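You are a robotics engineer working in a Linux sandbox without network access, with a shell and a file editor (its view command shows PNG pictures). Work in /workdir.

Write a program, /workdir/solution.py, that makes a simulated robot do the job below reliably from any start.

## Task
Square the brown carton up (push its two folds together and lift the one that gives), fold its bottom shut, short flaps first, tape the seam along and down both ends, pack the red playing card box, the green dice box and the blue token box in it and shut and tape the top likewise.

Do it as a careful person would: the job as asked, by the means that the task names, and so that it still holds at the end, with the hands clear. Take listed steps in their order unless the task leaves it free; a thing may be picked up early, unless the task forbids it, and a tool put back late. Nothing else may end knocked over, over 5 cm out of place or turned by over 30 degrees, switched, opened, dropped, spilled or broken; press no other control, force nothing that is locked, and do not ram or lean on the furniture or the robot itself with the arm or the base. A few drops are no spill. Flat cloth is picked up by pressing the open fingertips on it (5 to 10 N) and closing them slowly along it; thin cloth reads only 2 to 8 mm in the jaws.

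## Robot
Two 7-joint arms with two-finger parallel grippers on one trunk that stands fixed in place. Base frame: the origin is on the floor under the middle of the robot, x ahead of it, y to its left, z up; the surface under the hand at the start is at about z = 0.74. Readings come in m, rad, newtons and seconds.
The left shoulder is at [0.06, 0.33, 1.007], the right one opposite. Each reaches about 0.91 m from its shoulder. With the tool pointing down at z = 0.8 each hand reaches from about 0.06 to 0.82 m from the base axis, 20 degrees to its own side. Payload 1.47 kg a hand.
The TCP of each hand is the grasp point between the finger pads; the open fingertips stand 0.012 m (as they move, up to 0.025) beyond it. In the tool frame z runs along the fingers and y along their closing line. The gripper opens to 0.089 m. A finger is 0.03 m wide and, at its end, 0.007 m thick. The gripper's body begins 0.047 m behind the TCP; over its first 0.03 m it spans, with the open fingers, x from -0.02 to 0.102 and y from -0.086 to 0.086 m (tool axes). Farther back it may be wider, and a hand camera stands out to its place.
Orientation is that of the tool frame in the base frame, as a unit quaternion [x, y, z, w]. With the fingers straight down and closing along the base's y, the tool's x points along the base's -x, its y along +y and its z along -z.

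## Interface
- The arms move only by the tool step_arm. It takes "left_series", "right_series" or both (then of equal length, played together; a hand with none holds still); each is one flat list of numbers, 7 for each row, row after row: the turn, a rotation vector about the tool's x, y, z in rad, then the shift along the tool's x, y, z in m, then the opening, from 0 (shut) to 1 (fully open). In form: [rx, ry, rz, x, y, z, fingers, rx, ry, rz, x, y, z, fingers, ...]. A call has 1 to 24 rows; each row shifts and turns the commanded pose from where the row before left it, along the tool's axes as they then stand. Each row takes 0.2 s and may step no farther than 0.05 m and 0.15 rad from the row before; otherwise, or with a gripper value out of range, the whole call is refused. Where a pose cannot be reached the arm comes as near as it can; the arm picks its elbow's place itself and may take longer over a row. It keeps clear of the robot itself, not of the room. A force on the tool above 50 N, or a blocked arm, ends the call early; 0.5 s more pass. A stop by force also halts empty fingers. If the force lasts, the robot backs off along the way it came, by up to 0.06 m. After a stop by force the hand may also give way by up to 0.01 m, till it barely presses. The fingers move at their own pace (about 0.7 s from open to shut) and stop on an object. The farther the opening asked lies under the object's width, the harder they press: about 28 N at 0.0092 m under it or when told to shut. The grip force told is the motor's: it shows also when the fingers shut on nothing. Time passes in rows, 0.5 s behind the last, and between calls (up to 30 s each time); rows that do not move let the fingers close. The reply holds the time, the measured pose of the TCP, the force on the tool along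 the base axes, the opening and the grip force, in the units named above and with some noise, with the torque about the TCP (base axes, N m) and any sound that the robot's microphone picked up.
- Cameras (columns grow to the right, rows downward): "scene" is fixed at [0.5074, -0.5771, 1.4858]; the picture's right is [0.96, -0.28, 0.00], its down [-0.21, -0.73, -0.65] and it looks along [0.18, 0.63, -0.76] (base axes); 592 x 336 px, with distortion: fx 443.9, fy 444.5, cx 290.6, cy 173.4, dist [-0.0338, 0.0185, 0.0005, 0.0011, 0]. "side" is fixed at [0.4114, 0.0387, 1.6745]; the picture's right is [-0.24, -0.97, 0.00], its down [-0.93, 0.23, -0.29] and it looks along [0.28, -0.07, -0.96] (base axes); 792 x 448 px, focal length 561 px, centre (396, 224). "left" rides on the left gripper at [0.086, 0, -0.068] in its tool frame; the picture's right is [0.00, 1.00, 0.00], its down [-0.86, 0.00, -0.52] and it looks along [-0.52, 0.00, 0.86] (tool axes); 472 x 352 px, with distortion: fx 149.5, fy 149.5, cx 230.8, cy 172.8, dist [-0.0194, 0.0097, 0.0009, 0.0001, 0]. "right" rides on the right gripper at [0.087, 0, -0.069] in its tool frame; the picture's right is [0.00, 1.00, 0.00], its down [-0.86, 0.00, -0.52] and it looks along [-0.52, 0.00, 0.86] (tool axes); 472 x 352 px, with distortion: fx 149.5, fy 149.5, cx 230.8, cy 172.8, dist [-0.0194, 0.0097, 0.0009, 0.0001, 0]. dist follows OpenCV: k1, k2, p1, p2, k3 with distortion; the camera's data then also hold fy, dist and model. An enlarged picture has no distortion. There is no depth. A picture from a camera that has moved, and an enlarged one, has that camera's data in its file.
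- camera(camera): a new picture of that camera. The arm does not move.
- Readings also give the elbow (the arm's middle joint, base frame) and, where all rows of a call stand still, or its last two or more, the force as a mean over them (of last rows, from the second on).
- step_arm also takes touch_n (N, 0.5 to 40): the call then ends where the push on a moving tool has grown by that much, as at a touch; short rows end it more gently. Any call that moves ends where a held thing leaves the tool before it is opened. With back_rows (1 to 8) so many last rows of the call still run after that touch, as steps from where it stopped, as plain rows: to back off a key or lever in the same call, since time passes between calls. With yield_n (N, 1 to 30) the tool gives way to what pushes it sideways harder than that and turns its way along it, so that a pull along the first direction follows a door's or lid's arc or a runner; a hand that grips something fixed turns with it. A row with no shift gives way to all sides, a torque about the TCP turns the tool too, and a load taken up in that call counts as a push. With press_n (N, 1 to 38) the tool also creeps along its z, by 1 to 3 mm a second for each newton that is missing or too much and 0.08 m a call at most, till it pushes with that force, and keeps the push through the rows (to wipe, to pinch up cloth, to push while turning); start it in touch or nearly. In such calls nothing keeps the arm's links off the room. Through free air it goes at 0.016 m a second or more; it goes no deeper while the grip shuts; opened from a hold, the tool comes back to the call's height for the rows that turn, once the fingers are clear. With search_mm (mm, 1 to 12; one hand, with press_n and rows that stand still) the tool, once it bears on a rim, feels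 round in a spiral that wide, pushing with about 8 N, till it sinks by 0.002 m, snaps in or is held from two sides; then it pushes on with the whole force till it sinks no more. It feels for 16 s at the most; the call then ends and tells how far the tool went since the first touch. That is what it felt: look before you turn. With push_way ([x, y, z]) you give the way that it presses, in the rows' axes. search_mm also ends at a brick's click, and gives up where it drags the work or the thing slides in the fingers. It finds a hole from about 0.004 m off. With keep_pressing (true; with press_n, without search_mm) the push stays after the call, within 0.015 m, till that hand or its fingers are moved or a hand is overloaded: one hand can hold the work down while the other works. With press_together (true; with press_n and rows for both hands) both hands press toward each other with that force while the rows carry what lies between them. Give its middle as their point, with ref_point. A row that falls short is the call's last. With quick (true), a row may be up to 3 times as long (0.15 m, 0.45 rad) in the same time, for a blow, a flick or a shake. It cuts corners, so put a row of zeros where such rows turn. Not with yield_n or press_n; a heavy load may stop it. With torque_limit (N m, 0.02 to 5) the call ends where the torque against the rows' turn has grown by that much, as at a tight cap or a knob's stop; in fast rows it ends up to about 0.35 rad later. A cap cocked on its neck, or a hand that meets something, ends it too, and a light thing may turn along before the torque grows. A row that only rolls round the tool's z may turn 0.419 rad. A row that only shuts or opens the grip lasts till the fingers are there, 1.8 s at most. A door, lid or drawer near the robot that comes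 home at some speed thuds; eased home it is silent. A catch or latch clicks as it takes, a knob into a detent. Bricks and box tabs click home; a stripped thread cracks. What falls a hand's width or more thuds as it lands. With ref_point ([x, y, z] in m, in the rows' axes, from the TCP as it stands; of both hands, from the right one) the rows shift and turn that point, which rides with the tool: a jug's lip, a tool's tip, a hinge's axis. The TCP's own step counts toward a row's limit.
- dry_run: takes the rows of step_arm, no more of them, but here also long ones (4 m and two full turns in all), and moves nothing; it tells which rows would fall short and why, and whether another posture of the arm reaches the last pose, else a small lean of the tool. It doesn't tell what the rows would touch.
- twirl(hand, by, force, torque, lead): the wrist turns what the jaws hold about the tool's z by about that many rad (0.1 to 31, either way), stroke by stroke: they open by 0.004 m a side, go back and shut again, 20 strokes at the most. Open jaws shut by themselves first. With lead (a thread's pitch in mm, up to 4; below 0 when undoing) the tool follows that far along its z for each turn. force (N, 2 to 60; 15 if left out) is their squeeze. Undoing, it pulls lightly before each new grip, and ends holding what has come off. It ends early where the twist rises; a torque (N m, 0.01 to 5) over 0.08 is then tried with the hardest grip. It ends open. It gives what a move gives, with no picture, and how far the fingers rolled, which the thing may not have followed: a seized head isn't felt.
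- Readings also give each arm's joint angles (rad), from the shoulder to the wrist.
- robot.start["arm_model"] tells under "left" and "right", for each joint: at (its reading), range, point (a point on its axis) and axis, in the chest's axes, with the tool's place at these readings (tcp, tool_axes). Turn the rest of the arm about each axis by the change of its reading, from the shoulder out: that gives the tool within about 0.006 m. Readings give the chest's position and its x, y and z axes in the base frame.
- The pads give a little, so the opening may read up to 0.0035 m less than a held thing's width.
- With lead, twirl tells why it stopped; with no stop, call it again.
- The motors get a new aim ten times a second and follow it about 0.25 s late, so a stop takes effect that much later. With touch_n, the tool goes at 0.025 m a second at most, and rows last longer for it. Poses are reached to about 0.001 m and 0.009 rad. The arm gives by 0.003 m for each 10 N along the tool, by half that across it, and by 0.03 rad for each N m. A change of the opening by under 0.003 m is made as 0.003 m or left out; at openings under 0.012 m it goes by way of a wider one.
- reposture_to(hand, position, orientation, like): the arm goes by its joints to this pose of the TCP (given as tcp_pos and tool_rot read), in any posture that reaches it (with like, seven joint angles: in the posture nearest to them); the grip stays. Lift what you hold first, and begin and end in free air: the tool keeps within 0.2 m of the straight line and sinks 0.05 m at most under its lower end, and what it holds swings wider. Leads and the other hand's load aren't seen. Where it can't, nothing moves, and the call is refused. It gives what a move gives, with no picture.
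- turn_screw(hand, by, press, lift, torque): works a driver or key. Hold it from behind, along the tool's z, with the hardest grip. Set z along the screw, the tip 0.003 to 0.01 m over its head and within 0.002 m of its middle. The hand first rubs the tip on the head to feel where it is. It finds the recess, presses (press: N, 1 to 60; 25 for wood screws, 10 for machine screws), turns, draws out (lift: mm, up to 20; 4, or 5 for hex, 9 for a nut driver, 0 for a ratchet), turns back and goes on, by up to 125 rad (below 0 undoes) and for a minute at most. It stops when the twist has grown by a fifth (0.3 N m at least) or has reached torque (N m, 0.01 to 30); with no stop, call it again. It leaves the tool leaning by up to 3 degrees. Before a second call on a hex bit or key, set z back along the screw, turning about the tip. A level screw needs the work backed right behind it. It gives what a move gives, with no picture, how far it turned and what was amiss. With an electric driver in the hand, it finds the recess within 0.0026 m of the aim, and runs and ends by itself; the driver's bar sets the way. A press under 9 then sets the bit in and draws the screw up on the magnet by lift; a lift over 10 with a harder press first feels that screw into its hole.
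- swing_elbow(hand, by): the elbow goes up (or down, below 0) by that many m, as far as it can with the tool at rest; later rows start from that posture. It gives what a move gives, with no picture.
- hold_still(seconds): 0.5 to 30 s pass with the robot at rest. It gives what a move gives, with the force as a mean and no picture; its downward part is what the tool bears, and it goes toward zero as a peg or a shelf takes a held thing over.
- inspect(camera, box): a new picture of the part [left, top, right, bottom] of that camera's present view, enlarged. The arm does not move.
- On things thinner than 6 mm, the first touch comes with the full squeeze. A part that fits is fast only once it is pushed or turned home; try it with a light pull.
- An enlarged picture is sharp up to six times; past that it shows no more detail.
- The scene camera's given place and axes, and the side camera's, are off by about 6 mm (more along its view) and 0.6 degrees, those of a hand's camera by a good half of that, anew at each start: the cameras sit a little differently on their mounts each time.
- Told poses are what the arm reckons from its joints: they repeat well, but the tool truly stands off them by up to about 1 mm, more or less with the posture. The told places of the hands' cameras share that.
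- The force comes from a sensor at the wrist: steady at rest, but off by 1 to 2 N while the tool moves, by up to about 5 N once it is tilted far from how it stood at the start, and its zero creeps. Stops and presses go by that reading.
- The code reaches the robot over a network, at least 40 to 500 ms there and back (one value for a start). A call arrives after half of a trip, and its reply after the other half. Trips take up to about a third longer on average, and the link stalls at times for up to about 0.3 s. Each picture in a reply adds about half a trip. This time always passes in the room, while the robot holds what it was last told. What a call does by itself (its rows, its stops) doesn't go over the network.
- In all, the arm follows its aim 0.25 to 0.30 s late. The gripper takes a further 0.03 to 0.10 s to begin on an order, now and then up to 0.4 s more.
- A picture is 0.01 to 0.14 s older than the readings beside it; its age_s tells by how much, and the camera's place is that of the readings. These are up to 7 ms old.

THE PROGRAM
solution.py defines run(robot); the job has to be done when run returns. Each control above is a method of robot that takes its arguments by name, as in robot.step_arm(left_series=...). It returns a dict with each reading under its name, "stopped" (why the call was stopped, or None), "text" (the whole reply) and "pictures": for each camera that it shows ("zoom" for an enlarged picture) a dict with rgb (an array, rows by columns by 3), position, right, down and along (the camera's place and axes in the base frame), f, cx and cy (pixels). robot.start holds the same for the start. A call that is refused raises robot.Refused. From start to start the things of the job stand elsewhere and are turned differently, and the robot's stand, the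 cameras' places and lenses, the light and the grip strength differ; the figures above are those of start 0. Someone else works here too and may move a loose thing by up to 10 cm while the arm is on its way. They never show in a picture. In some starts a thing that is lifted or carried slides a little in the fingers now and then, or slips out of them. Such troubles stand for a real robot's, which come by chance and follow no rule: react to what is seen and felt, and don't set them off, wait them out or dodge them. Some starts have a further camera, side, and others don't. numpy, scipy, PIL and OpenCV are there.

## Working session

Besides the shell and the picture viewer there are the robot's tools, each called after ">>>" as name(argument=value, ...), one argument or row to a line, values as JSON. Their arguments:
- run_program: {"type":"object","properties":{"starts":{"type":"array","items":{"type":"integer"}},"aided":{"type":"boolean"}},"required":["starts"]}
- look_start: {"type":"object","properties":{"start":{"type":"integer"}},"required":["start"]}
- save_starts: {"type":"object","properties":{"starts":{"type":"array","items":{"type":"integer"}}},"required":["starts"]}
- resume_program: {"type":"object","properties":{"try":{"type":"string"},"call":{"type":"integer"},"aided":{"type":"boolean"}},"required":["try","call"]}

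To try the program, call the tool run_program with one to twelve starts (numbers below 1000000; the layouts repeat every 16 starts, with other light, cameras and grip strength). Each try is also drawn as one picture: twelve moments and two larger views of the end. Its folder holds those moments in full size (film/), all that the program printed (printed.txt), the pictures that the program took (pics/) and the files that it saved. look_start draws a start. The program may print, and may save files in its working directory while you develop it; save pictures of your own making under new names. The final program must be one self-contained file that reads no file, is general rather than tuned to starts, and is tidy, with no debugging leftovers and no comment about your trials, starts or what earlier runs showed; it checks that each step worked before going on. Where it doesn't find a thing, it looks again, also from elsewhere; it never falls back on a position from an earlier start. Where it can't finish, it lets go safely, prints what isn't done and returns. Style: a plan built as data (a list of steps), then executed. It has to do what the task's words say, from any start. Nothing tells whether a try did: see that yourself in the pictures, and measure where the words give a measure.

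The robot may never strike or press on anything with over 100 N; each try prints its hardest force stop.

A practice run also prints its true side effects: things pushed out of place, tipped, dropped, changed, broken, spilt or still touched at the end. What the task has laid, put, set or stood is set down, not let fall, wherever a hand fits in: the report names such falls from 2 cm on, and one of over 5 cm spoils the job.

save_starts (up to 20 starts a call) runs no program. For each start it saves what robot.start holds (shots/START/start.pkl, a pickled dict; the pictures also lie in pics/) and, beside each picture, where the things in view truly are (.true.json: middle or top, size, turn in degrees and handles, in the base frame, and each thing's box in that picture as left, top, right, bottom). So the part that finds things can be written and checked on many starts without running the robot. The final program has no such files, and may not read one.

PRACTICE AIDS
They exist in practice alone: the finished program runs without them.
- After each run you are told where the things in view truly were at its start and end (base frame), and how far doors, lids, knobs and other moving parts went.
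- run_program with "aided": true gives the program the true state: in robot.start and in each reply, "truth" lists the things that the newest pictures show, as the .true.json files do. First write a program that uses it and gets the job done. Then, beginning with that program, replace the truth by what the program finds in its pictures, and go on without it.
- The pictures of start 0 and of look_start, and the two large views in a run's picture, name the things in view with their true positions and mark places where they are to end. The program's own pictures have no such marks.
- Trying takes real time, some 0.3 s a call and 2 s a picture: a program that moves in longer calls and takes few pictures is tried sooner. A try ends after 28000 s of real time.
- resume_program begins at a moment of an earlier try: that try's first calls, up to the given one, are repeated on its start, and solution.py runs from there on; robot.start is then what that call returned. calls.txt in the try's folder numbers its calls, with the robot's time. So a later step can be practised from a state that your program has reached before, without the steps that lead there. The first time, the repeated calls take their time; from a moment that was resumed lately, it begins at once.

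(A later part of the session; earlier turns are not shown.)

```bash
cd /workdir/dev; python fake.py 9 v stop=8 | cut -c1-170 | grep -v "bear\|break"
```

```text
overviews>rise l sw21 [ 1.3 -0.4 -0.7  2.  -0.3  1.5 -2.5] r sw52 [ 2.1 -0.7 -1.4  1.6 -0.7  1.7 -2.4]
overviews>approach l sw2 [ 1.  -0.1 -0.5  1.7 -0.   1.5  0.3] r sw22 [ 1.1 -0.3 -1.1  1.8 -0.3  1.5 -0.2]
overviews>approach l sw-4 [ 1.1  0.1 -0.5  1.5  0.   1.5  2.2] r sw7 [ 0.7 -0.1 -1.2  1.7 -0.1  1.5  1.1]
make_room>view_carton>stand_by>approach l sw-7 [ 0.9  0.3 -0.4  1.8  0.4  1.   0.9] r sw-1 [ 0.9  0.  -1.   2.1  0.3  1.   1.4]
make_room>approach>rise l sw-6 [ 0.9  0.2 -0.4  1.6  0.4  1.3  1. ]
make_room>approach>reposture l sw24 [-0.1  0.5  0.9  1.4 -0.4  1.3  1.8]
make_room>approach l sw24 [-0.1  0.6  0.8  1.7 -0.5  1.   1.9] r sw-4 [ 1.   0.1 -1.   2.1  0.1  1.   1.5]
make_room l sw25 [ 0.   0.8  0.7  1.7 -0.7  0.7  2. ] r sw-16 [ 0.8  0.4 -0.8  2.2  0.5  0.7  1.2]
make_room l sw25 [ 0.   0.8  0.7  1.7 -0.7  0.7  2. ] r sw-17 [ 0.8  0.4 -0.7  2.2  0.5  0.6  1.2]
make_room l sw27 [ 0.2  0.8  0.7  1.7 -0.7  0.7  2. ] r sw-17 [ 0.7  0.4 -0.8  2.3  0.5  0.6  1.2]
make_room>view_carton>stand_by>rise l sw26 [ 0.1  0.6  0.9  1.7 -0.5  1.   1.9] r sw2 [ 1.  -0.  -1.1  2.2 -0.   0.9  1.6]
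make_room>view_carton>stand_by>approach l sw26 [-0.3  0.5  1.1  1.9 -0.3  0.9  1.6] r sw1 [ 1.  -0.  -1.3  2.1  0.3  1.1  1.2]
square>view_carton>stand_by>approach l sw26 [-0.3  0.5  1.1  1.9 -0.3  0.9  1.6] r sw1 [ 1.  -0.  -1.3  2.1  0.3  1.1  1.2]
square>approach>rise l sw24 [-0.3  0.4  1.2  1.7 -0.2  1.1  1.5]
square>approach>reposture l sw60 [-0.2  0.9  1.6  1.4 -0.8  1.6  2.8]
square>approach l sw60 [-0.3  1.   1.4  1.7 -1.   1.3  2.8] r sw-11 [ 0.9  0.2 -1.3  2.2  0.4  1.   1. ]
square l sw60 [-0.3  1.2  1.2  1.8 -1.2  1.1  2.9] r sw-23 [ 0.6  0.5 -0.9  2.2  0.8  0.8  0.7]
square l sw67 [-0.5  1.3  1.3  1.9 -1.3  0.8  2.9] r sw4 [ 1.4 -0.1 -1.3  2.3 -0.1  0.9  1.7]
square l sw68 [-0.5  1.3  1.3  1.9 -1.3  0.7  2.9] r sw3 [ 1.5 -0.1 -1.3  2.2 -0.1  0.9  1.7]
square r sw3 [ 1.5 -0.  -1.3  2.3 -0.1  0.9  1.7]
square l sw74 [-1.   1.2  1.8  2.1 -0.9  1.1  2.6]
square r sw-15 [ 1.4  0.3 -1.1  2.2  0.4  0.8  1.6]
square r sw5 [ 1.5 -0.1 -1.4  2.2 -0.1  0.9  1.8]
square r sw9 [ 1.4 -0.1 -1.3  2.2 -0.2  1.   1.8]
square>view_carton>stand_by>rise r sw12 [ 1.4 -0.2 -1.3  2.2 -0.2  1.   1.8]
square>view_carton>stand_by>approach l sw73 [-0.7  1.1  1.8  1.9 -1.   1.3  1.9] r sw26 [ 1.3 -0.4 -1.3  2.1 -0.2  1.1  1.7]
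roll>view_carton>stand_by>approach l sw73 [-0.7  1.1  1.8  1.9 -1.   1.3  1.9] r sw26 [ 1.3 -0.4 -1.3  2.1 -0.2  1.1  1.7]
roll>approach l sw91 [-0.9  1.5  1.8  2.1 -1.1  1.1  1.7] r sw68 [ 0.9 -1.2 -1.3  2.6 -0.4  0.5  1.2]
roll l sw90 [-0.9  1.5  1.7  2.1 -1.2  0.9  1.7] r sw65 [ 1.  -1.1 -1.5  2.7 -0.5  0.3  1.1]
roll l sw88 [-0.8  1.6  1.5  2.1 -1.4  0.8  1.8] r sw60 [ 1.2 -1.1 -1.8  2.8 -0.5  0.1  1. ]
roll l sw88 [-0.7  1.6  1.5  2.1 -1.4  0.8  1.8] r sw58 [ 1.3 -1.  -1.8  2.8 -0.5 -0.   1.1]
roll l sw86 [-0.5  1.4  1.7  1.8 -1.2  0.9  1.9] r sw50 [ 2.1 -1.  -2.   1.4 -0.1  1.8  1.9]
roll l sw85 [-0.5  1.5  1.6  1.9 -1.4  0.8  1.9] r sw51 [ 2.3 -1.1 -2.1  1.2 -0.2  2.   1.9]
roll l sw85 [-0.5  1.5  1.5  1.9 -1.4  0.8  1.9] r sw51 [ 2.3 -1.2 -2.1  1.2 -0.2  1.9  1.9]
roll l sw85 [-0.5  1.5  1.5  1.9 -1.4  0.8  1.9] r sw51 [ 2.3 -1.2 -2.1  1.1 -0.2  1.9  1.9]
roll l sw87 [-0.7  1.4  1.7  2.  -1.2  1.   1.9] r sw53 [ 2.5 -1.2 -2.1  0.6 -0.2  2.4  1.9]
roll>view_carton>stand_by>rise l sw87 [-0.7  1.4  1.8  1.9 -1.1  1.   1.9] r sw49 [ 2.2 -0.9 -2.   1.1 -0.1  2.2  2. ]
roll>view_carton>stand_by>approach l sw71 [-0.4  1.   1.8  1.7 -0.9  1.5  2. ] r sw30 [ 1.3 -0.4 -1.4  1.8 -0.2  1.4  1.5]
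fold_short_flaps>bend_flaps>view_carton>stand_by>approach l sw71 [-0.4  1.   1.8  1.7 -0.9  1.5  2. ] r sw30 [ 1.3 -0.4 -1.4  1.8 -0.2  1.4  1.5]
fold_short_flaps>bend_flaps>approach>reposture l sw60 [-0.3  0.9  1.6  1.6 -0.8  1.3 -0.2]
fold_short_flaps>bend_flaps>approach l sw60 [-0.3  0.9  1.6  1.6 -0.8  1.3 -0.2] r sw32 [ 1.4 -0.5 -1.4  1.9 -0.1  1.4  1.5]
fold_short_flaps>bend_flaps l sw59 [-0.4  0.9  1.5  1.7 -0.9  1.1 -0.2] r sw31 [ 1.4 -0.5 -1.5  2.  -0.1  1.2  1.5]
fold_short_flaps>bend_flaps l sw57 [ 0.   1.   1.3  1.5 -1.   1.2 -0.2] r sw19 [ 1.6 -0.3 -1.6  2.3 -0.2  0.9  1.6]
fold_short_flaps>bend_flaps l sw59 [-0.1  1.   1.4  1.5 -0.9  1.1 -0.2] r sw27 [ 1.5 -0.4 -1.5  2.2 -0.1  1.   1.6]
fold_short_flaps>bend_flaps>view_carton>stand_by>rise l sw60 [-0.   0.9  1.4  1.4 -0.9  1.3 -0.2] r sw30 [ 1.4 -0.5 -1.3  2.  -0.1  1.3  1.6]
fold_short_flaps>bend_flaps>view_carton>stand_by>approach l sw27 [-0.5  0.4  1.5  1.7 -0.3  1.1  1.6] r sw30 [ 1.3 -0.4 -1.4  1.8 -0.2  1.4  1.5]
fold_long_flaps>bend_flaps>view_carton>stand_by>approach l sw27 [-0.5  0.4  1.5  1.7 -0.3  1.1  1.6] r sw30 [ 1.3 -0.4 -1.4  1.8 -0.2  1.4  1.5]
fold_long_flaps>bend_flaps>approach l sw58 [-0.2  0.9  1.6  1.7 -0.9  1.   0. ] r sw40 [ 2.  -0.6 -1.8  1.6 -0.   1.3  1.7]
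fold_long_flaps>bend_flaps l sw57 [-0.2  0.9  1.5  1.8 -1.   0.8  0.1] r sw40 [ 2.  -0.7 -1.8  1.8 -0.1  1.1  1.7]
fold_long_flaps>bend_flaps l sw60 [-0.1  1.1  1.4  1.6 -1.   0.8 -0.1] r sw36 [ 1.8 -0.6 -1.7  2.1 -0.   1.   1.6]
fold_long_flaps>bend_flaps l sw58 [-0.1  1.   1.4  1.7 -1.   0.8 -0. ] r sw37 [ 1.9 -0.6 -1.7  1.9 -0.1  1.1  1.6]
fold_long_flaps>bend_flaps>view_carton>stand_by>rise l sw59 [-0.1  1.   1.5  1.6 -0.9  0.9 -0. ] r sw37 [ 1.9 -0.6 -1.7  1.9 -0.   1.2  1.7]
fold_long_flaps>bend_flaps>view_carton>stand_by>approach l sw27 [-0.5  0.4  1.4  1.8 -0.3  1.1  1.6] r sw30 [ 1.3 -0.4 -1.4  1.9 -0.2  1.4  1.5]
L9 [  0.49  -0.24 -85.2 ] t129 rep 3 6 bend_fL arms -50 | 6 bend_fR hands 1 | 7 bend_fL arms -23
```

```bash
cd /workdir; wc -l src/*.py dev/*.py; cat src/a_base.py src/b_shapes.py
```

```text
   288 src/a_base.py
   127 src/b_shapes.py
   209 src/c_sight.py
    75 src/d_survey.py
   157 src/e_rig.py
   130 src/f_paths.py
   149 src/g_bench.py
    89 src/h_room.py
    96 src/i_flat.py
    71 src/j_fold.py
   115 src/k_tape.py
   124 src/l_pack.py
    60 src/z_plan.py
    10 dev/build.py
     4 dev/ed.py
    93 dev/fake.py
    17 dev/gunmap.py
    86 dev/harness.py
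    71 dev/kin.py
    16 dev/layouts.py
   135 dev/lib.py
    12 dev/mont.py
    38 dev/off.py
    14 dev/plot.py
   130 dev/sk.py
    10 dev/t2.py
     9 dev/t3.py
     7 dev/t4.py
     8 dev/t5.py
    27 dev/t_tape.py
    20 dev/truth.py
    20 dev/vis.py
    13 dev/x_a.py
    21 dev/x_survey.py
  2451 total
"""Square a flat carton, tape its bottom, pack three boxes and tape its top.

The job is the list PLAN at the end of this file. Everything is found with the two hand
cameras just before it is touched, and every step checks its own result.
Lengths are in metres, angles in degrees unless they are joint angles.
"""
import itertools
import re
from functools import cached_property, lru_cache, partial
from typing import NamedTuple

import cv2
import numpy as np
from scipy.ndimage import uniform_filter
from scipy.optimize import least_squares
from scipy.spatial.transform import Rotation

X, Y, Z = np.eye(3)
HANDS = ("left", "right")
SIDE = {"left": -1, "right": 1}  # the end of the carton, along its length, that each hand works at
TABLE = 0.74
FREE_AIR = 0.3  # from this height over the table on, a hand may swing freely
FULL_OPENING = 0.0888
FULL_STRETCH = 0.63
LINK_RADIUS = 0.046


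class Failure(Exception):
    """A step did not work."""


class Moved(Failure):
    """A thing is no longer where the hands were going."""


# ---------------------------------------------------------------------------- geometry

def unit(v):
    return np.asarray(v, float) / np.linalg.norm(v)


def cos(degrees):
    return np.cos(np.radians(degrees))


def sin(degrees):
    return np.sin(np.radians(degrees))


def heading(yaw):
    return np.array([cos(yaw), sin(yaw), 0.0])


def yaw_of(v):
    return np.degrees(np.arctan2(v[1], v[0]))


def wrap(angle, period=360.0):
    return (angle + period / 2) % period - period / 2


def lacking(value, needed, unit_of_cost):
    """The cost of values that fall short of what is needed."""
    return np.sum((np.maximum(needed - np.asarray(value), 0) / unit_of_cost) ** 2)


def turn_vector(rot):
    return Rotation.from_matrix(rot).as_rotvec()


def turn_matrix(vector):
    return Rotation.from_rotvec(vector).as_matrix()


def tool_axes(z, x):
    """The tool's orientation with its fingers along z and its camera side toward x."""
    z = unit(z)
    x = unit(x - z * (x @ z))
    return np.column_stack([x, np.cross(z, x), z])


def leaning(toward, tilt, camera=None):
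    """Fingers down, the wrist tilted toward a level direction; the camera on that side unless given."""
    return tool_axes(-Z * cos(tilt) - toward * sin(tilt), toward if camera is None else camera)


class Pose(NamedTuple):
    """An aim for one hand: the TCP, the tool's axes and the opening from 0 to 1."""
    pos: np.ndarray
    rot: np.ndarray
    grip: float

    def moved(self, shift):
        return self._replace(pos=self.pos + shift)

    def opened(self, grip):
        return self._replace(grip=grip)


class Place(NamedTuple):
    """Where a thing stands on the table."""
    x: float
    y: float
    yaw: float

    @property
    def along(self):
        return heading(self.yaw)

    @property
    def across(self):
        return heading(self.yaw + 90)

    @property
    def axes(self):
        return np.column_stack([self.along, self.across, Z])

    def at(self, along=0.0, across=0.0, height=0.0):
        return np.array([self.x, self.y, TABLE + height]) + along * self.along + across * self.across

    def world(self, points):
        return np.asarray(points, float) @ self.axes.T + self.at()

    def local(self, points):
        return (np.asarray(points, float) - self.at()) @ self.axes

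    def shifted(self, along=0.0, across=0.0, turn=0.0):
        return Place(*self.at(along, across)[:2], self.yaw + turn)

    def toward(self, other, share):
        return Place(*(np.array(self) + share * np.array([other.x - self.x, other.y - self.y, wrap(other.yaw - self.yaw)])))

    def distance(self, other):
        return np.hypot(self.x - other.x, self.y - other.y)


def subdivided(starts, ways, step, turn):
    """For each hand, the poses from its start through its way, in short rows that keep the hands in time."""
    paths = {hand: [starts[hand]] for hand in ways}
    for goals in zip(*ways.values()):
        legs = [(path, path[-1], goal.pos - path[-1].pos, turn_vector(path[-1].rot.T @ goal.rot), goal.grip)
                for path, goal in zip(paths.values(), goals)]
        count = int(np.ceil(max(max(np.linalg.norm(shift) / step, np.linalg.norm(twist) / turn, 1.0)
                                for _, _, shift, twist, _ in legs) - 1e-6))
        for path, start, shift, twist, grip in legs:
            path += [Pose(start.pos + shift * share, start.rot @ turn_matrix(twist * share), grip)
                     for share in np.arange(1, count + 1) / count]
    return {hand: path[1:] for hand, path in paths.items()}


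def tip_length(grip):
    """How far the fingertips stand beyond the TCP."""
    return 0.0245 - 0.0122 * grip ** 2


def touching(point, normal, rot, grip, gap=0.0):
    """The pose in which the fingertips meet a surface at a point, or stand off it by a gap."""
    corners = np.array([(x, side * (grip * FULL_OPENING / 2 + y), tip_length(grip) - back)
                        for x in (-0.015, 0.015) for side in (-1, 1)
                        for y, back in ((0.0, 0.0), (0.006, 0.0), (0.0125, 0.009))]) @ rot.T
    height = corners @ normal
    weight = np.exp((height.min() - height) / 0.002)
    contact = weight @ corners / weight.sum()
    return Pose(point - contact + normal * (contact @ normal - height.min() + gap), rot, grip)


# ---------------------------------------------------------------------------- the arms

EASY_ANGLES = np.array([(-2.5, -1.7, -2.5, 0.25, -1.8, -0.6, -2.8), (2.5, 1.7, 2.5, 2.85, 1.8, 2.7, 2.8)])


class Arm:
    """Kinematics of one arm, used to choose its posture and to tell what it can reach."""

    def __init__(self, hand, model, chest):
        self.hand = hand
        self.rest = np.array(model["at"])
        self.limits = np.array(model["range"])
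        self.points = np.array(model["point"]) + chest
        self.axes = np.array([unit(axis) for axis in model["axis"]])
        self.tcp = np.array(model["tcp"]) + chest
        self.rot = Rotation.from_matrix(np.array(model["tool_axes"]).T).as_matrix()
        self.shoulder = self.points[1]

    def forward(self, joints):
        """The TCP, the tool's axes, and a point on each joint's axis with its direction."""
        turns = turn_matrix(self.axes * (joints - self.rest)[:, None])
        rot, shift, points, axes = np.eye(3), np.zeros(3), [], []
        for point, axis, turn in zip(self.points, self.axes, turns):
            points.append(rot @ point + shift)
            axes.append(rot @ axis)
            shift = shift + rot @ (point - turn @ point)
            rot = rot @ turn
        return rot @ self.tcp + shift, rot @ self.rot, np.array(points), np.array(axes)

    def links(self, joints):
        """The middles of balls of LINK_RADIUS that enclose the elbow, the forearm and the wrist."""
        _, rot, points, axes = self.forward(joints)
        return np.array([points[3], points[6], points[6] - 0.1 * rot[:, 2],
                         *(points[5] - back * axes[4] + aside * axes[5] for back, aside in (
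                             (0.28, 0), (0.22, 0), (0.16, 0), (0.1, -0.02), (0.05, -0.04), (0, -0.04), (0, 0), (0, 0.04)))])

    def swivel(self, joints):
        """How far the elbow is swung outward from straight up."""
        points = self.forward(joints)[2]
        line = unit(points[4] - self.shoulder)
        up = unit(Z - line * line[2])
        elbow = points[3] - self.shoulder
        return np.degrees(np.arctan2(SIDE[self.hand] * elbow @ np.cross(line, up), elbow @ up))

    def stretch(self, pose):
        """How far the wrist is from the shoulder in a pose."""
        line = (pose.pos - self.shoulder) @ pose.rot
        return np.hypot(np.hypot(line[0], line[1]) - 0.076, line[2] - 0.247)

    def twist(self, pose):
        """How far the camera is turned outward from straight ahead of the arm; the wrist can do from -180 to 160."""
        return wrap(SIDE[self.hand] * (yaw_of(pose.pos - self.shoulder) - yaw_of(np.cross(Z, pose.rot[:, 1]))) + 12) - 12

    def way_round(self, start, goal):
        """Poses from one with the fingers downward to another, turning the way round that the wrist allows."""
        turn = np.radians(wrap(yaw_of(goal.pos - self.shoulder) - yaw_of(start.pos - self.shoulder))
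                          - SIDE[self.hand] * (self.twist(goal) - self.twist(start))) * Z
        lean = turn_vector((turn_matrix(turn) @ start.rot).T @ goal.rot)
        return [Pose(start.pos + share * (goal.pos - start.pos), turn_matrix(share * turn) @ start.rot @ turn_matrix(share * lean), goal.grip)
                for share in (1 / 3, 2 / 3, 1)]

    def within_reach(self, pose):
        """The pose, drawn level toward the shoulder as far as need be."""
        for _ in range(40):
            if self.stretch(pose) < FULL_STRETCH - 0.015:
                break
            pose = pose.moved(0.01 * unit((self.shoulder - pose.pos) * (1, 1, 0)))
        return pose

    def lifted(self, pose, height):
        """The pose at no less than a height over the table, and within reach."""
        return self.within_reach(pose.moved(max(TABLE + height - pose.pos[2], 0) * Z))

    def postures(self, pose, swivel):
        """The sets of joint angles that give a pose with the elbow swung out by an angle."""
        bearing = np.radians(yaw_of(pose.pos - 0.247 * pose.rot[:, 2] - self.shoulder))
        side, found = SIDE[self.hand], []
        for wrist in (1.0, -1.0):
            joints = np.array([bearing + 0.8 * side, -0.3, -0.8 * side, 2.0, 0.0, wrist, 0.0])
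            left_over = self.forward(joints)[1].T @ pose.rot
            joints[6] = np.arctan2(left_over[1, 0] - left_over[0, 1], left_over[0, 0] + left_over[1, 1])
            joints = self.solve(joints, pose, swivel)
            if joints is not None:
                twin = np.r_[joints[:3] * (1, -1, 1) + (np.pi, 0, np.pi), joints[3:]]
                found += [each for each in wrap(np.array([joints, twin]), 2 * np.pi) if self.room(each).min() > 0.02]
        return found

    def solve(self, joints, pose, swivel=None):
        """The nearest joint angles for a pose, within their limits unless a swivel is asked for; None if there are none."""
        for _ in range(40):
            pos, rot, points, axes = self.forward(joints)
            error = np.r_[pose.pos - pos, 0.3 * turn_vector(pose.rot @ rot.T)]
            jacobian = np.vstack([np.cross(axes, pos - points).T, 0.3 * axes.T])
            if swivel is not None:
                swung = self.swivel(joints)
                error = np.r_[error, 0.1 * np.radians(swivel - swung)]
                swing = [np.radians(self.swivel(joints + 1e-4 * joint) - swung) * 1e3 for joint in np.eye(7)[:4]]
                jacobian = np.vstack([jacobian, swing + [0.0] * 3])
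            if np.linalg.norm(error) < 5e-4:
                return joints
            change = jacobian.T @ np.linalg.solve(jacobian @ jacobian.T + 1e-4 * np.eye(len(error)), error)
            joints = joints + change * min(1.0, 0.3 / np.abs(change).max())
            if swivel is None:
                joints = np.clip(joints, *self.limits.T)
        return None

    def room(self, joints):
        return np.minimum(joints - self.limits[:, 0], self.limits[:, 1] - joints)

    def effort(self, joints, path, elbow, obstacles):
        """The cost of following a path from a posture: for joints that near their stops or race, an elbow astray, and near misses."""
        track = [joints]
        for pose in path:
            track.append(self.solve(track[-1], pose))
            if track[-1] is None:
                return np.inf
        swivels = [self.swivel(each) for each in track]
        links = np.concatenate([self.links(each) for each in track])
        return (lacking([np.min(track, 0) - EASY_ANGLES[0], EASY_ANGLES[1] - np.max(track, 0)], 0, 0.12)
                + lacking([min(swivels) - elbow[0], elbow[1] - max(swivels)], 0, 12)
                + lacking(0.5, np.abs(np.diff(track, axis=0)).max(), 0.2)
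                + lacking(clearance(links, obstacles) - LINK_RADIUS, 0.03, 0.006))


# ---------------------------------------------------------------------------- the things

BOARD = 0.0035                    # the carton: its board's thickness,
LENGTH, WIDTH = 0.2, 0.14         # its inside,
LONG_HINGE, SHORT_HINGE = 0.0455, 0.041  # the flaps' hinges above its middle,
FLAP = 0.071                      # and the flaps' length
END, FLANK = LENGTH / 2 + BOARD, WIDTH / 2 + BOARD  # its outer faces from its middle
LID = LONG_HINGE + BOARD / 2
MIDDLE = {"lying": FLANK, "on flaps": LONG_HINGE + FLAP, "upright": LID}  # the height of its middle in each stance

BOXES = {"red": (0.058, 0.089, 0.020), "green": (0.052, 0.055, 0.036), "blue": (0.055, 0.070, 0.032)}

GUN_MIDDLE = 0.029                # the gun as it lies, its nose toward +x
GUN_HANDLE = np.array([-0.089, -0.0165, GUN_MIDDLE])
GUN_ROLL = np.array([0.036, 0.010, GUN_MIDDLE])
GUN_ROLLER = np.array([0.1415, -0.0505, GUN_MIDDLE])
ROLLER_RADIUS = 0.012


class Block(NamedTuple):
    """A cuboid. With rings, a drum that shows these circles (radius, height) in place of its edges."""
    centre: np.ndarray
    half: tuple
    axes: np.ndarray = np.eye(3)
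    rings: tuple = ()

    def placed(self, rot, shift):
        return self._replace(centre=rot @ self.centre + shift, axes=rot @ self.axes)

    def outline(self, spacing):
        """Points on the edges and the edges' directions, in the block's own axes."""
        points, tangents = [], []
        for radius, height in self.rings:
            for angle in np.arange(0, 360, np.degrees(spacing / radius)):
                points.append(radius * heading(angle) + height * Z)
                tangents.append(heading(angle + 90))
        for axis in range(0 if self.rings else 3):
            count = int(2 * self.half[axis] / spacing)
            for share, one, other in itertools.product((np.arange(count) + 0.5) / max(count, 1), (-1, 1), (-1, 1)):
                points.append(np.roll([2 * share - 1, one, other], axis) * self.half)
                tangents.append(np.eye(3)[axis])
        return np.reshape(points, (-1, 3)), np.reshape(tangents, (-1, 3))

    def gap(self, points):
        """How far points are outside the block; below zero inside."""
        beyond = np.abs((points - self.centre) @ self.axes) - self.half
        return np.linalg.norm(np.maximum(beyond, 0), axis=-1) + np.minimum(beyond.max(-1), 0)

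    def hides(self, points, eye):
        """Which points lie behind or in the block, as seen from an eye."""
        start = (points - self.centre) @ self.axes
        ray = (eye - points) @ self.axes + 1e-9
        half = np.array(self.half) - 0.0004
        near, far = (-half - start) / ray, (half - start) / ray
        return np.maximum(np.minimum(near, far).max(-1), 0) < np.minimum(np.maximum(near, far).min(-1), 1)


def stood(blocks, place):
    return [block.placed(place.axes, place.at()) for block in blocks]


def carton_blocks(stance, square=90.0, upper=(0, 0, 0, 0), lower=0):
    """The four walls, the upper flaps and the lower ones, each in the order near, right, far, left."""
    slant = WIDTH * heading(square)
    corners = np.array([0 * X, LENGTH * X, LENGTH * X + slant, slant]) - (LENGTH * X + slant) / 2
    walls, flaps = [], {1: [], -1: []}
    for index, (start, end) in enumerate(zip(corners, np.roll(corners, -1, 0))):
        along, half = unit(end - start), np.linalg.norm(end - start) / 2
        out, hinge = np.cross(along, Z), (LONG_HINGE, SHORT_HINGE)[index % 2]
        middle = (start + end + out * BOARD) / 2
        walls.append(Block(middle, (half, BOARD / 2, hinge), np.column_stack([along, out, Z])))
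        for way, fold in ((1, upper[index]), (-1, lower)):
            reach = way * Z * cos(fold) - out * sin(fold)
            flaps[way].append(Block(middle + way * hinge * Z + reach * FLAP / 2, (half - 0.003, BOARD / 2, FLAP / 2),
                                    np.column_stack([along, np.cross(along, reach), reach])))
    blocks = walls + flaps[1] + flaps[-1]
    if stance == "lying":
        return [block.placed(np.column_stack([X, Z, -Y]), (slant[1] / 2 + BOARD) * Z) for block in blocks]
    return [block.placed(np.eye(3), MIDDLE[stance] * Z) for block in blocks]


def box_blocks(colour):
    half = np.array(BOXES[colour]) / 2
    return [Block(half[2] * Z, tuple(half))]


def gun_blocks():
    return [Block(GUN_HANDLE, (0.064, 0.0102, 0.013)),
            Block(GUN_ROLL, (0.042, 0.042, 0.024), rings=((0.054, 0.024), (0.036, 0.024))),
            Block(GUN_ROLLER, (0.009, 0.009, 0.025), rings=((ROLLER_RADIUS, 0.025),))]


def leaflet_blocks():
    """The leaning leaflet behind the work, from the middle of its foot."""
    return [Block(np.array([0.065, 0, 0.13]), (0.01, 0.215, 0.145), turn_matrix(np.radians(23) * Y)),
            Block(np.array([0.14, 0, 0.1]), (0.06, 0.215, 0.1))]


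def hand_blocks(pose):
    """The room that a hand takes: its camera, its body, the wrist, and the fingers with their knuckles."""
    spread, tip = pose.grip * FULL_OPENING / 2, tip_length(pose.grip)
    parts = [((0.089, 0, -0.085), (0.014, 0.013, 0.017)), ((0, 0, -0.098), (0.031, 0.05, 0.052)),
             ((-0.045, 0, -0.102), (0.012, 0.03, 0.019)), ((0, 0, -0.22), (0.038, 0.038, 0.07))]
    for side in (-1, 1):
        parts += [((0, side * (spread + 0.0063), tip - 0.025), (0.0158, 0.007, 0.026)),
                  ((0, side * (spread + 0.014), tip - 0.053), (0.018, 0.016, 0.009)),
                  ((0, side * (spread + 0.019), tip - 0.078), (0.02, 0.025, 0.018))]
    return [Block(np.array(centre), half).placed(pose.rot, pose.pos) for centre, half in parts]


def edge_points(blocks, spacing=0.005):
    return np.concatenate([block.centre + block.outline(spacing)[0] @ block.axes.T for block in blocks])


@lru_cache
def hand_points(grip):
    return edge_points(hand_blocks(Pose(np.zeros(3), np.eye(3), grip)))


def clearance(points, blocks):
    return min((block.gap(points).min() for block in blocks), default=1.0)


def hand_room(pose, blocks):
    return clearance(hand_points(round(pose.grip, 2)) @ pose.rot.T + pose.pos, blocks)
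```

```bash
cd /workdir; cat src/e_rig.py src/f_paths.py
```

```text
# ---------------------------------------------------------------------------- the robot

class Rig:
    """The robot: it takes its hands along paths of poses, and pictures with their cameras."""

    def __init__(self, robot):
        self.robot = robot
        self.reading = dict(robot.start)
        self.arms = {hand: Arm(hand, robot.start["arm_model"][hand], np.array(robot.start["chest position"])) for hand in HANDS}
        self.aim = {hand: self.measured(hand, 1.0) for hand in HANDS}
        self.lens = {hand: View.of(robot.start["pictures"][hand]).placed(pose.rot.T, -pose.pos @ pose.rot)
                     for hand, pose in self.aim.items()}
        self.mount_error = {hand: np.zeros(6) for hand in HANDS}
        self.zero = {hand: np.zeros(3) for hand in HANDS}
        self.holding = dict.fromkeys(HANDS)
        self.sounds = []
        self.obstacles = list  # gives the blocks that the arms keep away from

    def call(self, name, **arguments):
        reply = getattr(self.robot, name)(**arguments)
        self.reading.update(reply)
        for line in re.findall(r"heard: (.*)", reply["text"]):
            self.sounds += re.findall(r"\w+", line)
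        return reply

    def measured(self, hand, grip=None):
        rot = Rotation.from_quat(self.reading[hand + "_tool_rot"]).as_matrix()
        return Pose(np.array(self.reading[hand + "_tcp_pos"]), rot, self.aim[hand].grip if grip is None else grip)

    def force(self, hand):
        return self.reading[hand + "_wrist_force"] - self.zero[hand]

    def tare(self, *hands):
        self.zero.update({hand: np.array(self.reading[hand + "_wrist_force"]) for hand in hands})

    def width(self, hand):
        return self.reading[hand + "_gripper_width"]

    def joints(self, hand):
        return np.array(self.reading[hand + "_joint angles"])

    def move(self, step=0.04, turn=0.13, rest=0, touch=None, **ways):
        """Takes hands through their poses, in time with each other. True where a touch ended the move."""
        ways = {hand: way if isinstance(way, list) else [way] for hand, way in ways.items()}
        return self.play({hand: path + path[-1:] * rest for hand, path in subdivided(self.aim, ways, step, turn).items()}, touch)

    def play(self, paths, touch):
        arguments = {"touch_n": touch} if touch else {}
        while any(paths.values()):
            for hand, path in paths.items():
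                rows = []
                for pose in path[:24]:
                    last, self.aim[hand] = self.aim[hand], pose
                    rows += [*turn_vector(last.rot.T @ pose.rot), *(pose.pos - last.pos) @ last.rot, pose.grip]
                arguments[hand + "_series"] = [float(number) for number in rows]
            reply = self.call("step_arm", **arguments)
            stop = reply["stopped"]
            if stop or "out of reach" in reply["text"]:
                self.aim.update({hand: self.measured(hand) for hand in paths})
                if not stop:
                    raise Failure("a hand cannot reach its place")
                if "held thing left" not in stop:
                    if touch and "as much as was asked" in stop:
                        return True
                    raise Failure("the arm was stopped: " + stop)
                if any(self.holding[hand] for hand in paths):
                    raise Failure("what the hand held has slipped out")
                row = re.search(r"row (\d+)", stop)
                done = int(row.group(1)) if row else 24
                return self.move(step=0.02, touch=touch, **{hand: path[done:] or path[-1:] for hand, path in paths.items()})
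            paths = {hand: path[24:] for hand, path in paths.items()}
        return False

    def shift(self, hand, by, **options):
        return self.move(**{hand: self.aim[hand].moved(by)}, **options)

    def bear(self, poses_at, gap, force, give, deepest):
        """Narrows a gap until the hands in `poses_at(gap)` push with a force; `give` is in m per N. Returns that gap."""
        outward = {hand: unit(pose.pos - poses_at(0)[hand].pos) for hand, pose in poses_at(0.01).items()}
        for _ in range(8):
            self.move(step=0.004, rest=2, **poses_at(gap))
            missing = force - np.mean([self.force(hand) @ way for hand, way in outward.items()])
            if abs(missing) < 1.5:
                return gap
            if gap <= deepest:
                break
            gap = max(gap - np.clip(missing * give, -0.006, 0.006), deepest)
        raise Failure("the hands do not meet what they should press on")

    def grip(self, **openings):
        self.move(**{hand: self.aim[hand].opened(grip) for hand, grip in openings.items()})

    def settle(self, *hands):
        """In free air: takes the measured pose as the start of the next move, which then makes up for any drift."""
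        self.aim.update({hand: self.measured(hand) for hand in hands})

    def approach(self, elbow=(-12, 70), **ways):
        """In free air: takes hands to the first poses of their ways, in postures from which the arms follow the rest with ease."""
        for hand, way in ways.items():
            arm, joints = self.arms[hand], self.joints(hand)
            high = arm.lifted(way[0], FREE_AIR)
            effort = partial(arm.effort, elbow=elbow, obstacles=self.obstacles())
            direct, anew = (subdivided({hand: start}, {hand: lead + way}, 0.08, 0.25)[hand]
                            for start, lead in ((self.aim[hand], arm.way_round(self.aim[hand], way[0])), (high, [])))
            options = [(effort(joints, direct), ())]
            if options[0][0] > 2:
                options += [(2 + effort(start, anew) + 0.15 * np.sum((start - joints)[:6] ** 2), tuple(start))
                            for swivel in np.linspace(elbow[0], elbow[1] - 10, 5) for start in arm.postures(high, swivel)]
            cost, start = min(options)
            if cost == np.inf:
                raise Failure("a hand cannot reach its place")
            if start:
                self.rise(FREE_AIR, [hand])
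                self.reposture(hand, high, np.array(start))
        self.move(**{hand: self.arms[hand].way_round(self.aim[hand], way[0]) for hand, way in ways.items()})
        self.settle(*ways)

    def reposture(self, hand, pose, joints):
        """Goes to a pose by the joints, if need be in stages."""
        arm = self.arms[hand]
        start = self.joints(hand)
        for parts in (1, 2, 4):
            try:
                for share in np.arange(1, parts + 1) / parts:
                    like = start + share * (joints - start)
                    pos, rot = (pose.pos, pose.rot) if share == 1 else arm.forward(like)[:2]
                    pos = np.r_[pos[:2], max(pos[2], min(pose.pos[2], self.aim[hand].pos[2]))]
                    stop = self.call("reposture_to", hand=hand, position=pos.tolist(), like=like.tolist(),
                                     orientation=Rotation.from_matrix(rot).as_quat().tolist())["stopped"]
                    self.settle(hand)
                    if stop:
                        raise Failure("the arm was stopped: " + stop)
                return
            except self.robot.Refused:
                start = self.joints(hand)
        raise Failure("the arm finds no way to its next posture")

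    def rise(self, height, hands=HANDS):
        """Takes hands straight up to a height over the table, if they are lower."""
        low = {hand: self.arms[hand].lifted(self.aim[hand], height) for hand in hands if self.aim[hand].pos[2] < TABLE + height - 0.01}
        if low:
            self.move(**low)

    def picture(self, hand, points=None, margin=0.0):
        """A new picture from a hand's camera, enlarged to show the given points with a margin around them."""
        poses = {each: self.measured(each, self.width(each) / FULL_OPENING) for each in HANDS}
        lens = self.lens[hand].placed(poses[hand].rot, poses[hand].pos)
        low, high = np.zeros(2), lens.size
        if points is not None:
            pixels = lens.project(np.concatenate([points + margin * way for way in (X, Y, -X, -Y)]))
            low = np.clip(pixels.min(0) - 4, 0, lens.size - 60)
            high = np.clip(pixels.max(0) + 4, low + 60, lens.size)
        view = View.of(self.call("inspect", camera=hand, box=[int(edge) for edge in (*low, *high)])["pictures"]["zoom"])
        view.in_the_way = [block for pose in poses.values() for block in hand_blocks(pose)[1:]]
        return corrected(view, poses[hand], self.mount_error[hand])


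# ---------------------------------------------------------------------------- poses at the carton

def series(pairs):
    """Pairs of poses, one after the other, as a list for each hand."""
    return {hand: [pair[hand] for pair in pairs] for hand in HANDS}


def raised(pair, by):
    return {hand: pose.moved(by * Z) for hand, pose in pair.items()}


def over_end(place, hand, tilt):
    """A hand that leans out over its end of the carton, its camera on the right."""
    return leaning(SIDE[hand] * place.along, tilt, place.along)


def beside(place, height):
    """Both hands open above the carton's ends, their cameras looking at it."""
    return {"left": Pose(place.at(-0.17, -0.04, height), leaning(-place.along, 15, heading(35)), 1.0),
            "right": Pose(place.at(0.15, 0, height), leaning(place.along, 15), 1.0)}


def fingering(arm, point, gap):
    """Shut fingertips on top of a point, the hand leaning toward its shoulder as far as reach demands."""
    back = (arm.shoulder - point) * (1, 1, 0)
    tilt = np.interp(np.linalg.norm(back), (0.55, 0.7, 0.86), (0, 18, 50))
    return touching(point, Z, leaning(unit(back), tilt, SIDE[arm.hand] * np.cross(Z, back)), 0.0, gap)


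def on_flat(rig, flat, spots, gap):
    points = {hand: flat.at(along, 0, np.interp(along, (-0.17, -0.03), (0.007, 0.012))) for hand, along in zip(HANDS, spots)}
    return {hand: fingering(rig.arms[hand], point, gap) for hand, point in points.items()}


def at_fold(base, hand, along, height, tilt):
    """The inner corner of the shut fingertips at a point, measured from the middle of the wall that lies on the table."""
    rot = leaning(SIDE[hand] * base.along, tilt)
    return Pose(base.at(along, 0, height) - rot @ (-0.015, 0, tip_length(0)), rot, 0.0)


def on_folds(base, square, gap):
    """The left hand behind the fold that stays and the right hand on the one that rises, with the walls opened to an angle."""
    tilt = np.interp(square, (45, 90), (5, 27))
    rise = max(WIDTH * sin(square) + np.interp(square, (30, 90, 120), (0.0015, -0.0015, 0.0015)), 0.006)
    return {"left": at_fold(base, "left", -LENGTH / 2 - 1.2 * gap, 0.033 * sin(tilt) - 0.0008, tilt),
            "right": at_fold(base, "right", LENGTH / 2 + WIDTH * cos(square) + 0.9 * gap, rise, np.interp(square, (22, 75), (8, 0)))}


def clamping(place, height, rolled, hold, gap, grip=0.35):
    """Both hands on the carton's ends, `hold` (toward the robot, up) off its middle, its top rolled away by an angle.

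    The right hand turns the carton with its spread fingers; one corner of the left fingertips is the pivot.
    """
    spin = turn_matrix(-np.radians(rolled) * place.along)
    middle = place.at(height=height) + spin @ (hold[1] * Z - hold[0] * place.across)
    wrist = spin @ (Z * cos(45) - place.across * sin(45))
    return {"left": touching(middle - END * place.along, -place.along, leaning(-place.along, 42, heading(place.yaw + 130)), 0.0, gap),
            "right": touching(middle + END * place.along, place.along, tool_axes(-place.along * cos(51) - wrist * sin(51), -wrist), grip, gap)}


def on_flap(hinge, out, fold, reach, rot, gap, face=1):
    """Shut fingertips on the outer face (or the inner one, -1) of a flap that is folded in by an angle."""
    if fold * face < 0:  # it leans toward the fingers and meets them with its edge
        fold, reach, gap = 0, reach - 1.3 * FLAP * (1 - cos(fold)), gap + FLAP * abs(sin(fold))
    return touching(hinge + reach * (Z * cos(fold) - out * sin(fold)), face * (out * cos(fold) + Z * sin(fold)),
                    rot, 0.0, BOARD / 2 + gap)


def on_short_flaps(place, stance, folds, gap=0.0, reach=0.04):
    return {hand: on_flap(place.at(side * (END - BOARD / 2), 0, MIDDLE[stance] + SHORT_HINGE), side * place.along,
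                          fold, reach, over_end(place, hand, np.interp(fold, (90, 150), (20, 10))), gap)
            for (hand, side), fold in zip(SIDE.items(), np.broadcast_to(folds, 2))}


def on_long_flaps(place, stance, folds, gap=0.0, reach=0.04, face=1, tilt=32):
    """The left hand on the near flap and the right hand on the far one."""
    return {hand: on_flap(place.at(0.018 * side, side * (FLANK - BOARD / 2), MIDDLE[stance] + LONG_HINGE), side * place.across,
                          fold, reach, over_end(place, hand, tilt), gap, face)
            for (hand, side), fold in zip(SIDE.items(), np.broadcast_to(folds, 2))}


def on_lid(place, stance, along, across, bearing, tilt, grip, gap):
    """The left hand's fingertips on the shut flaps, the wrist tilted to the left and turned to the far side by a bearing."""
    return touching(place.at(along, across, MIDDLE[stance] + LID), Z, leaning(heading(place.yaw + 180 - bearing), tilt, Z), grip, gap)


def on_gun(place, lift=0.0, grip=0.55):
    """The right hand on the handle of the lying gun, tilted so that the handle's tail bears against its body."""
    return Pose(place.at(-0.055, GUN_HANDLE[1], GUN_MIDDLE + 0.0025 + lift), leaning(-place.along, 46, place.along), grip)


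def carrying(held, origin, axes):
    """The hand's pose that gives a held thing an origin and axes."""
    rot = axes @ held.rot.T
    return Pose(origin - rot @ held.pos, rot, held.grip)


def taping(place, stance, held, along, height, lean, facing=0.0, push=0.0):
    """The right hand with the gun's roller at a point over the lid, the handle leaning the way it goes, to the left.

    The pose allows for the arm's give under a push on a surface that faces up (0), right (90) or left (-90).
    """
    nose = -Z * cos(lean) + place.along * sin(lean)
    axes = np.column_stack([nose, np.cross(nose, place.across), -place.across])
    force = -push * (Z * cos(facing) + place.along * sin(facing))
    swing = place.along * cos(lean - 10) + Z * sin(lean - 10)
    give = force * (0.0008, 0.0008, 0.0004) + 0.0012 * swing * (swing @ force)
    return carrying(held, place.at(along, 0, MIDDLE[stance] + LID + height) + give - axes @ GUN_ROLLER, axes)


class Grasp(NamedTuple):
    """How a hand holds a box: which way its fingers close, its tilt about that line, and how far off the middle."""
    hand: str
    turn: float
    tilt: float
    offset: float

    def pose(self, colour, place, lift=0.0, margin=0.0):
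        """The hand at a box that stands `lift` above the table, with a margin between each finger and the box."""
        place, size = place.shifted(turn=self.turn), BOXES[colour]
        grip = min((size[int(self.turn) // 90 % 2] + 2 * margin) / FULL_OPENING, 1.0)
        rot = leaning(place.across, self.tilt)
        tips = place.at(0, self.offset, lift + max(size[2] - 0.016, 0.004 + 0.015 * abs(sin(self.tilt))))
        return Pose(tips - rot[:, 2] * tip_length(0.63), rot, grip)


SEAM_HOLD = (-0.06, 0.0, 0, 36)      # along, across, bearing and tilt of the left hand: on both flaps,
SIDE_HOLD = (-0.062, 0.061, 25, 50)  # and out of the gun's way
```

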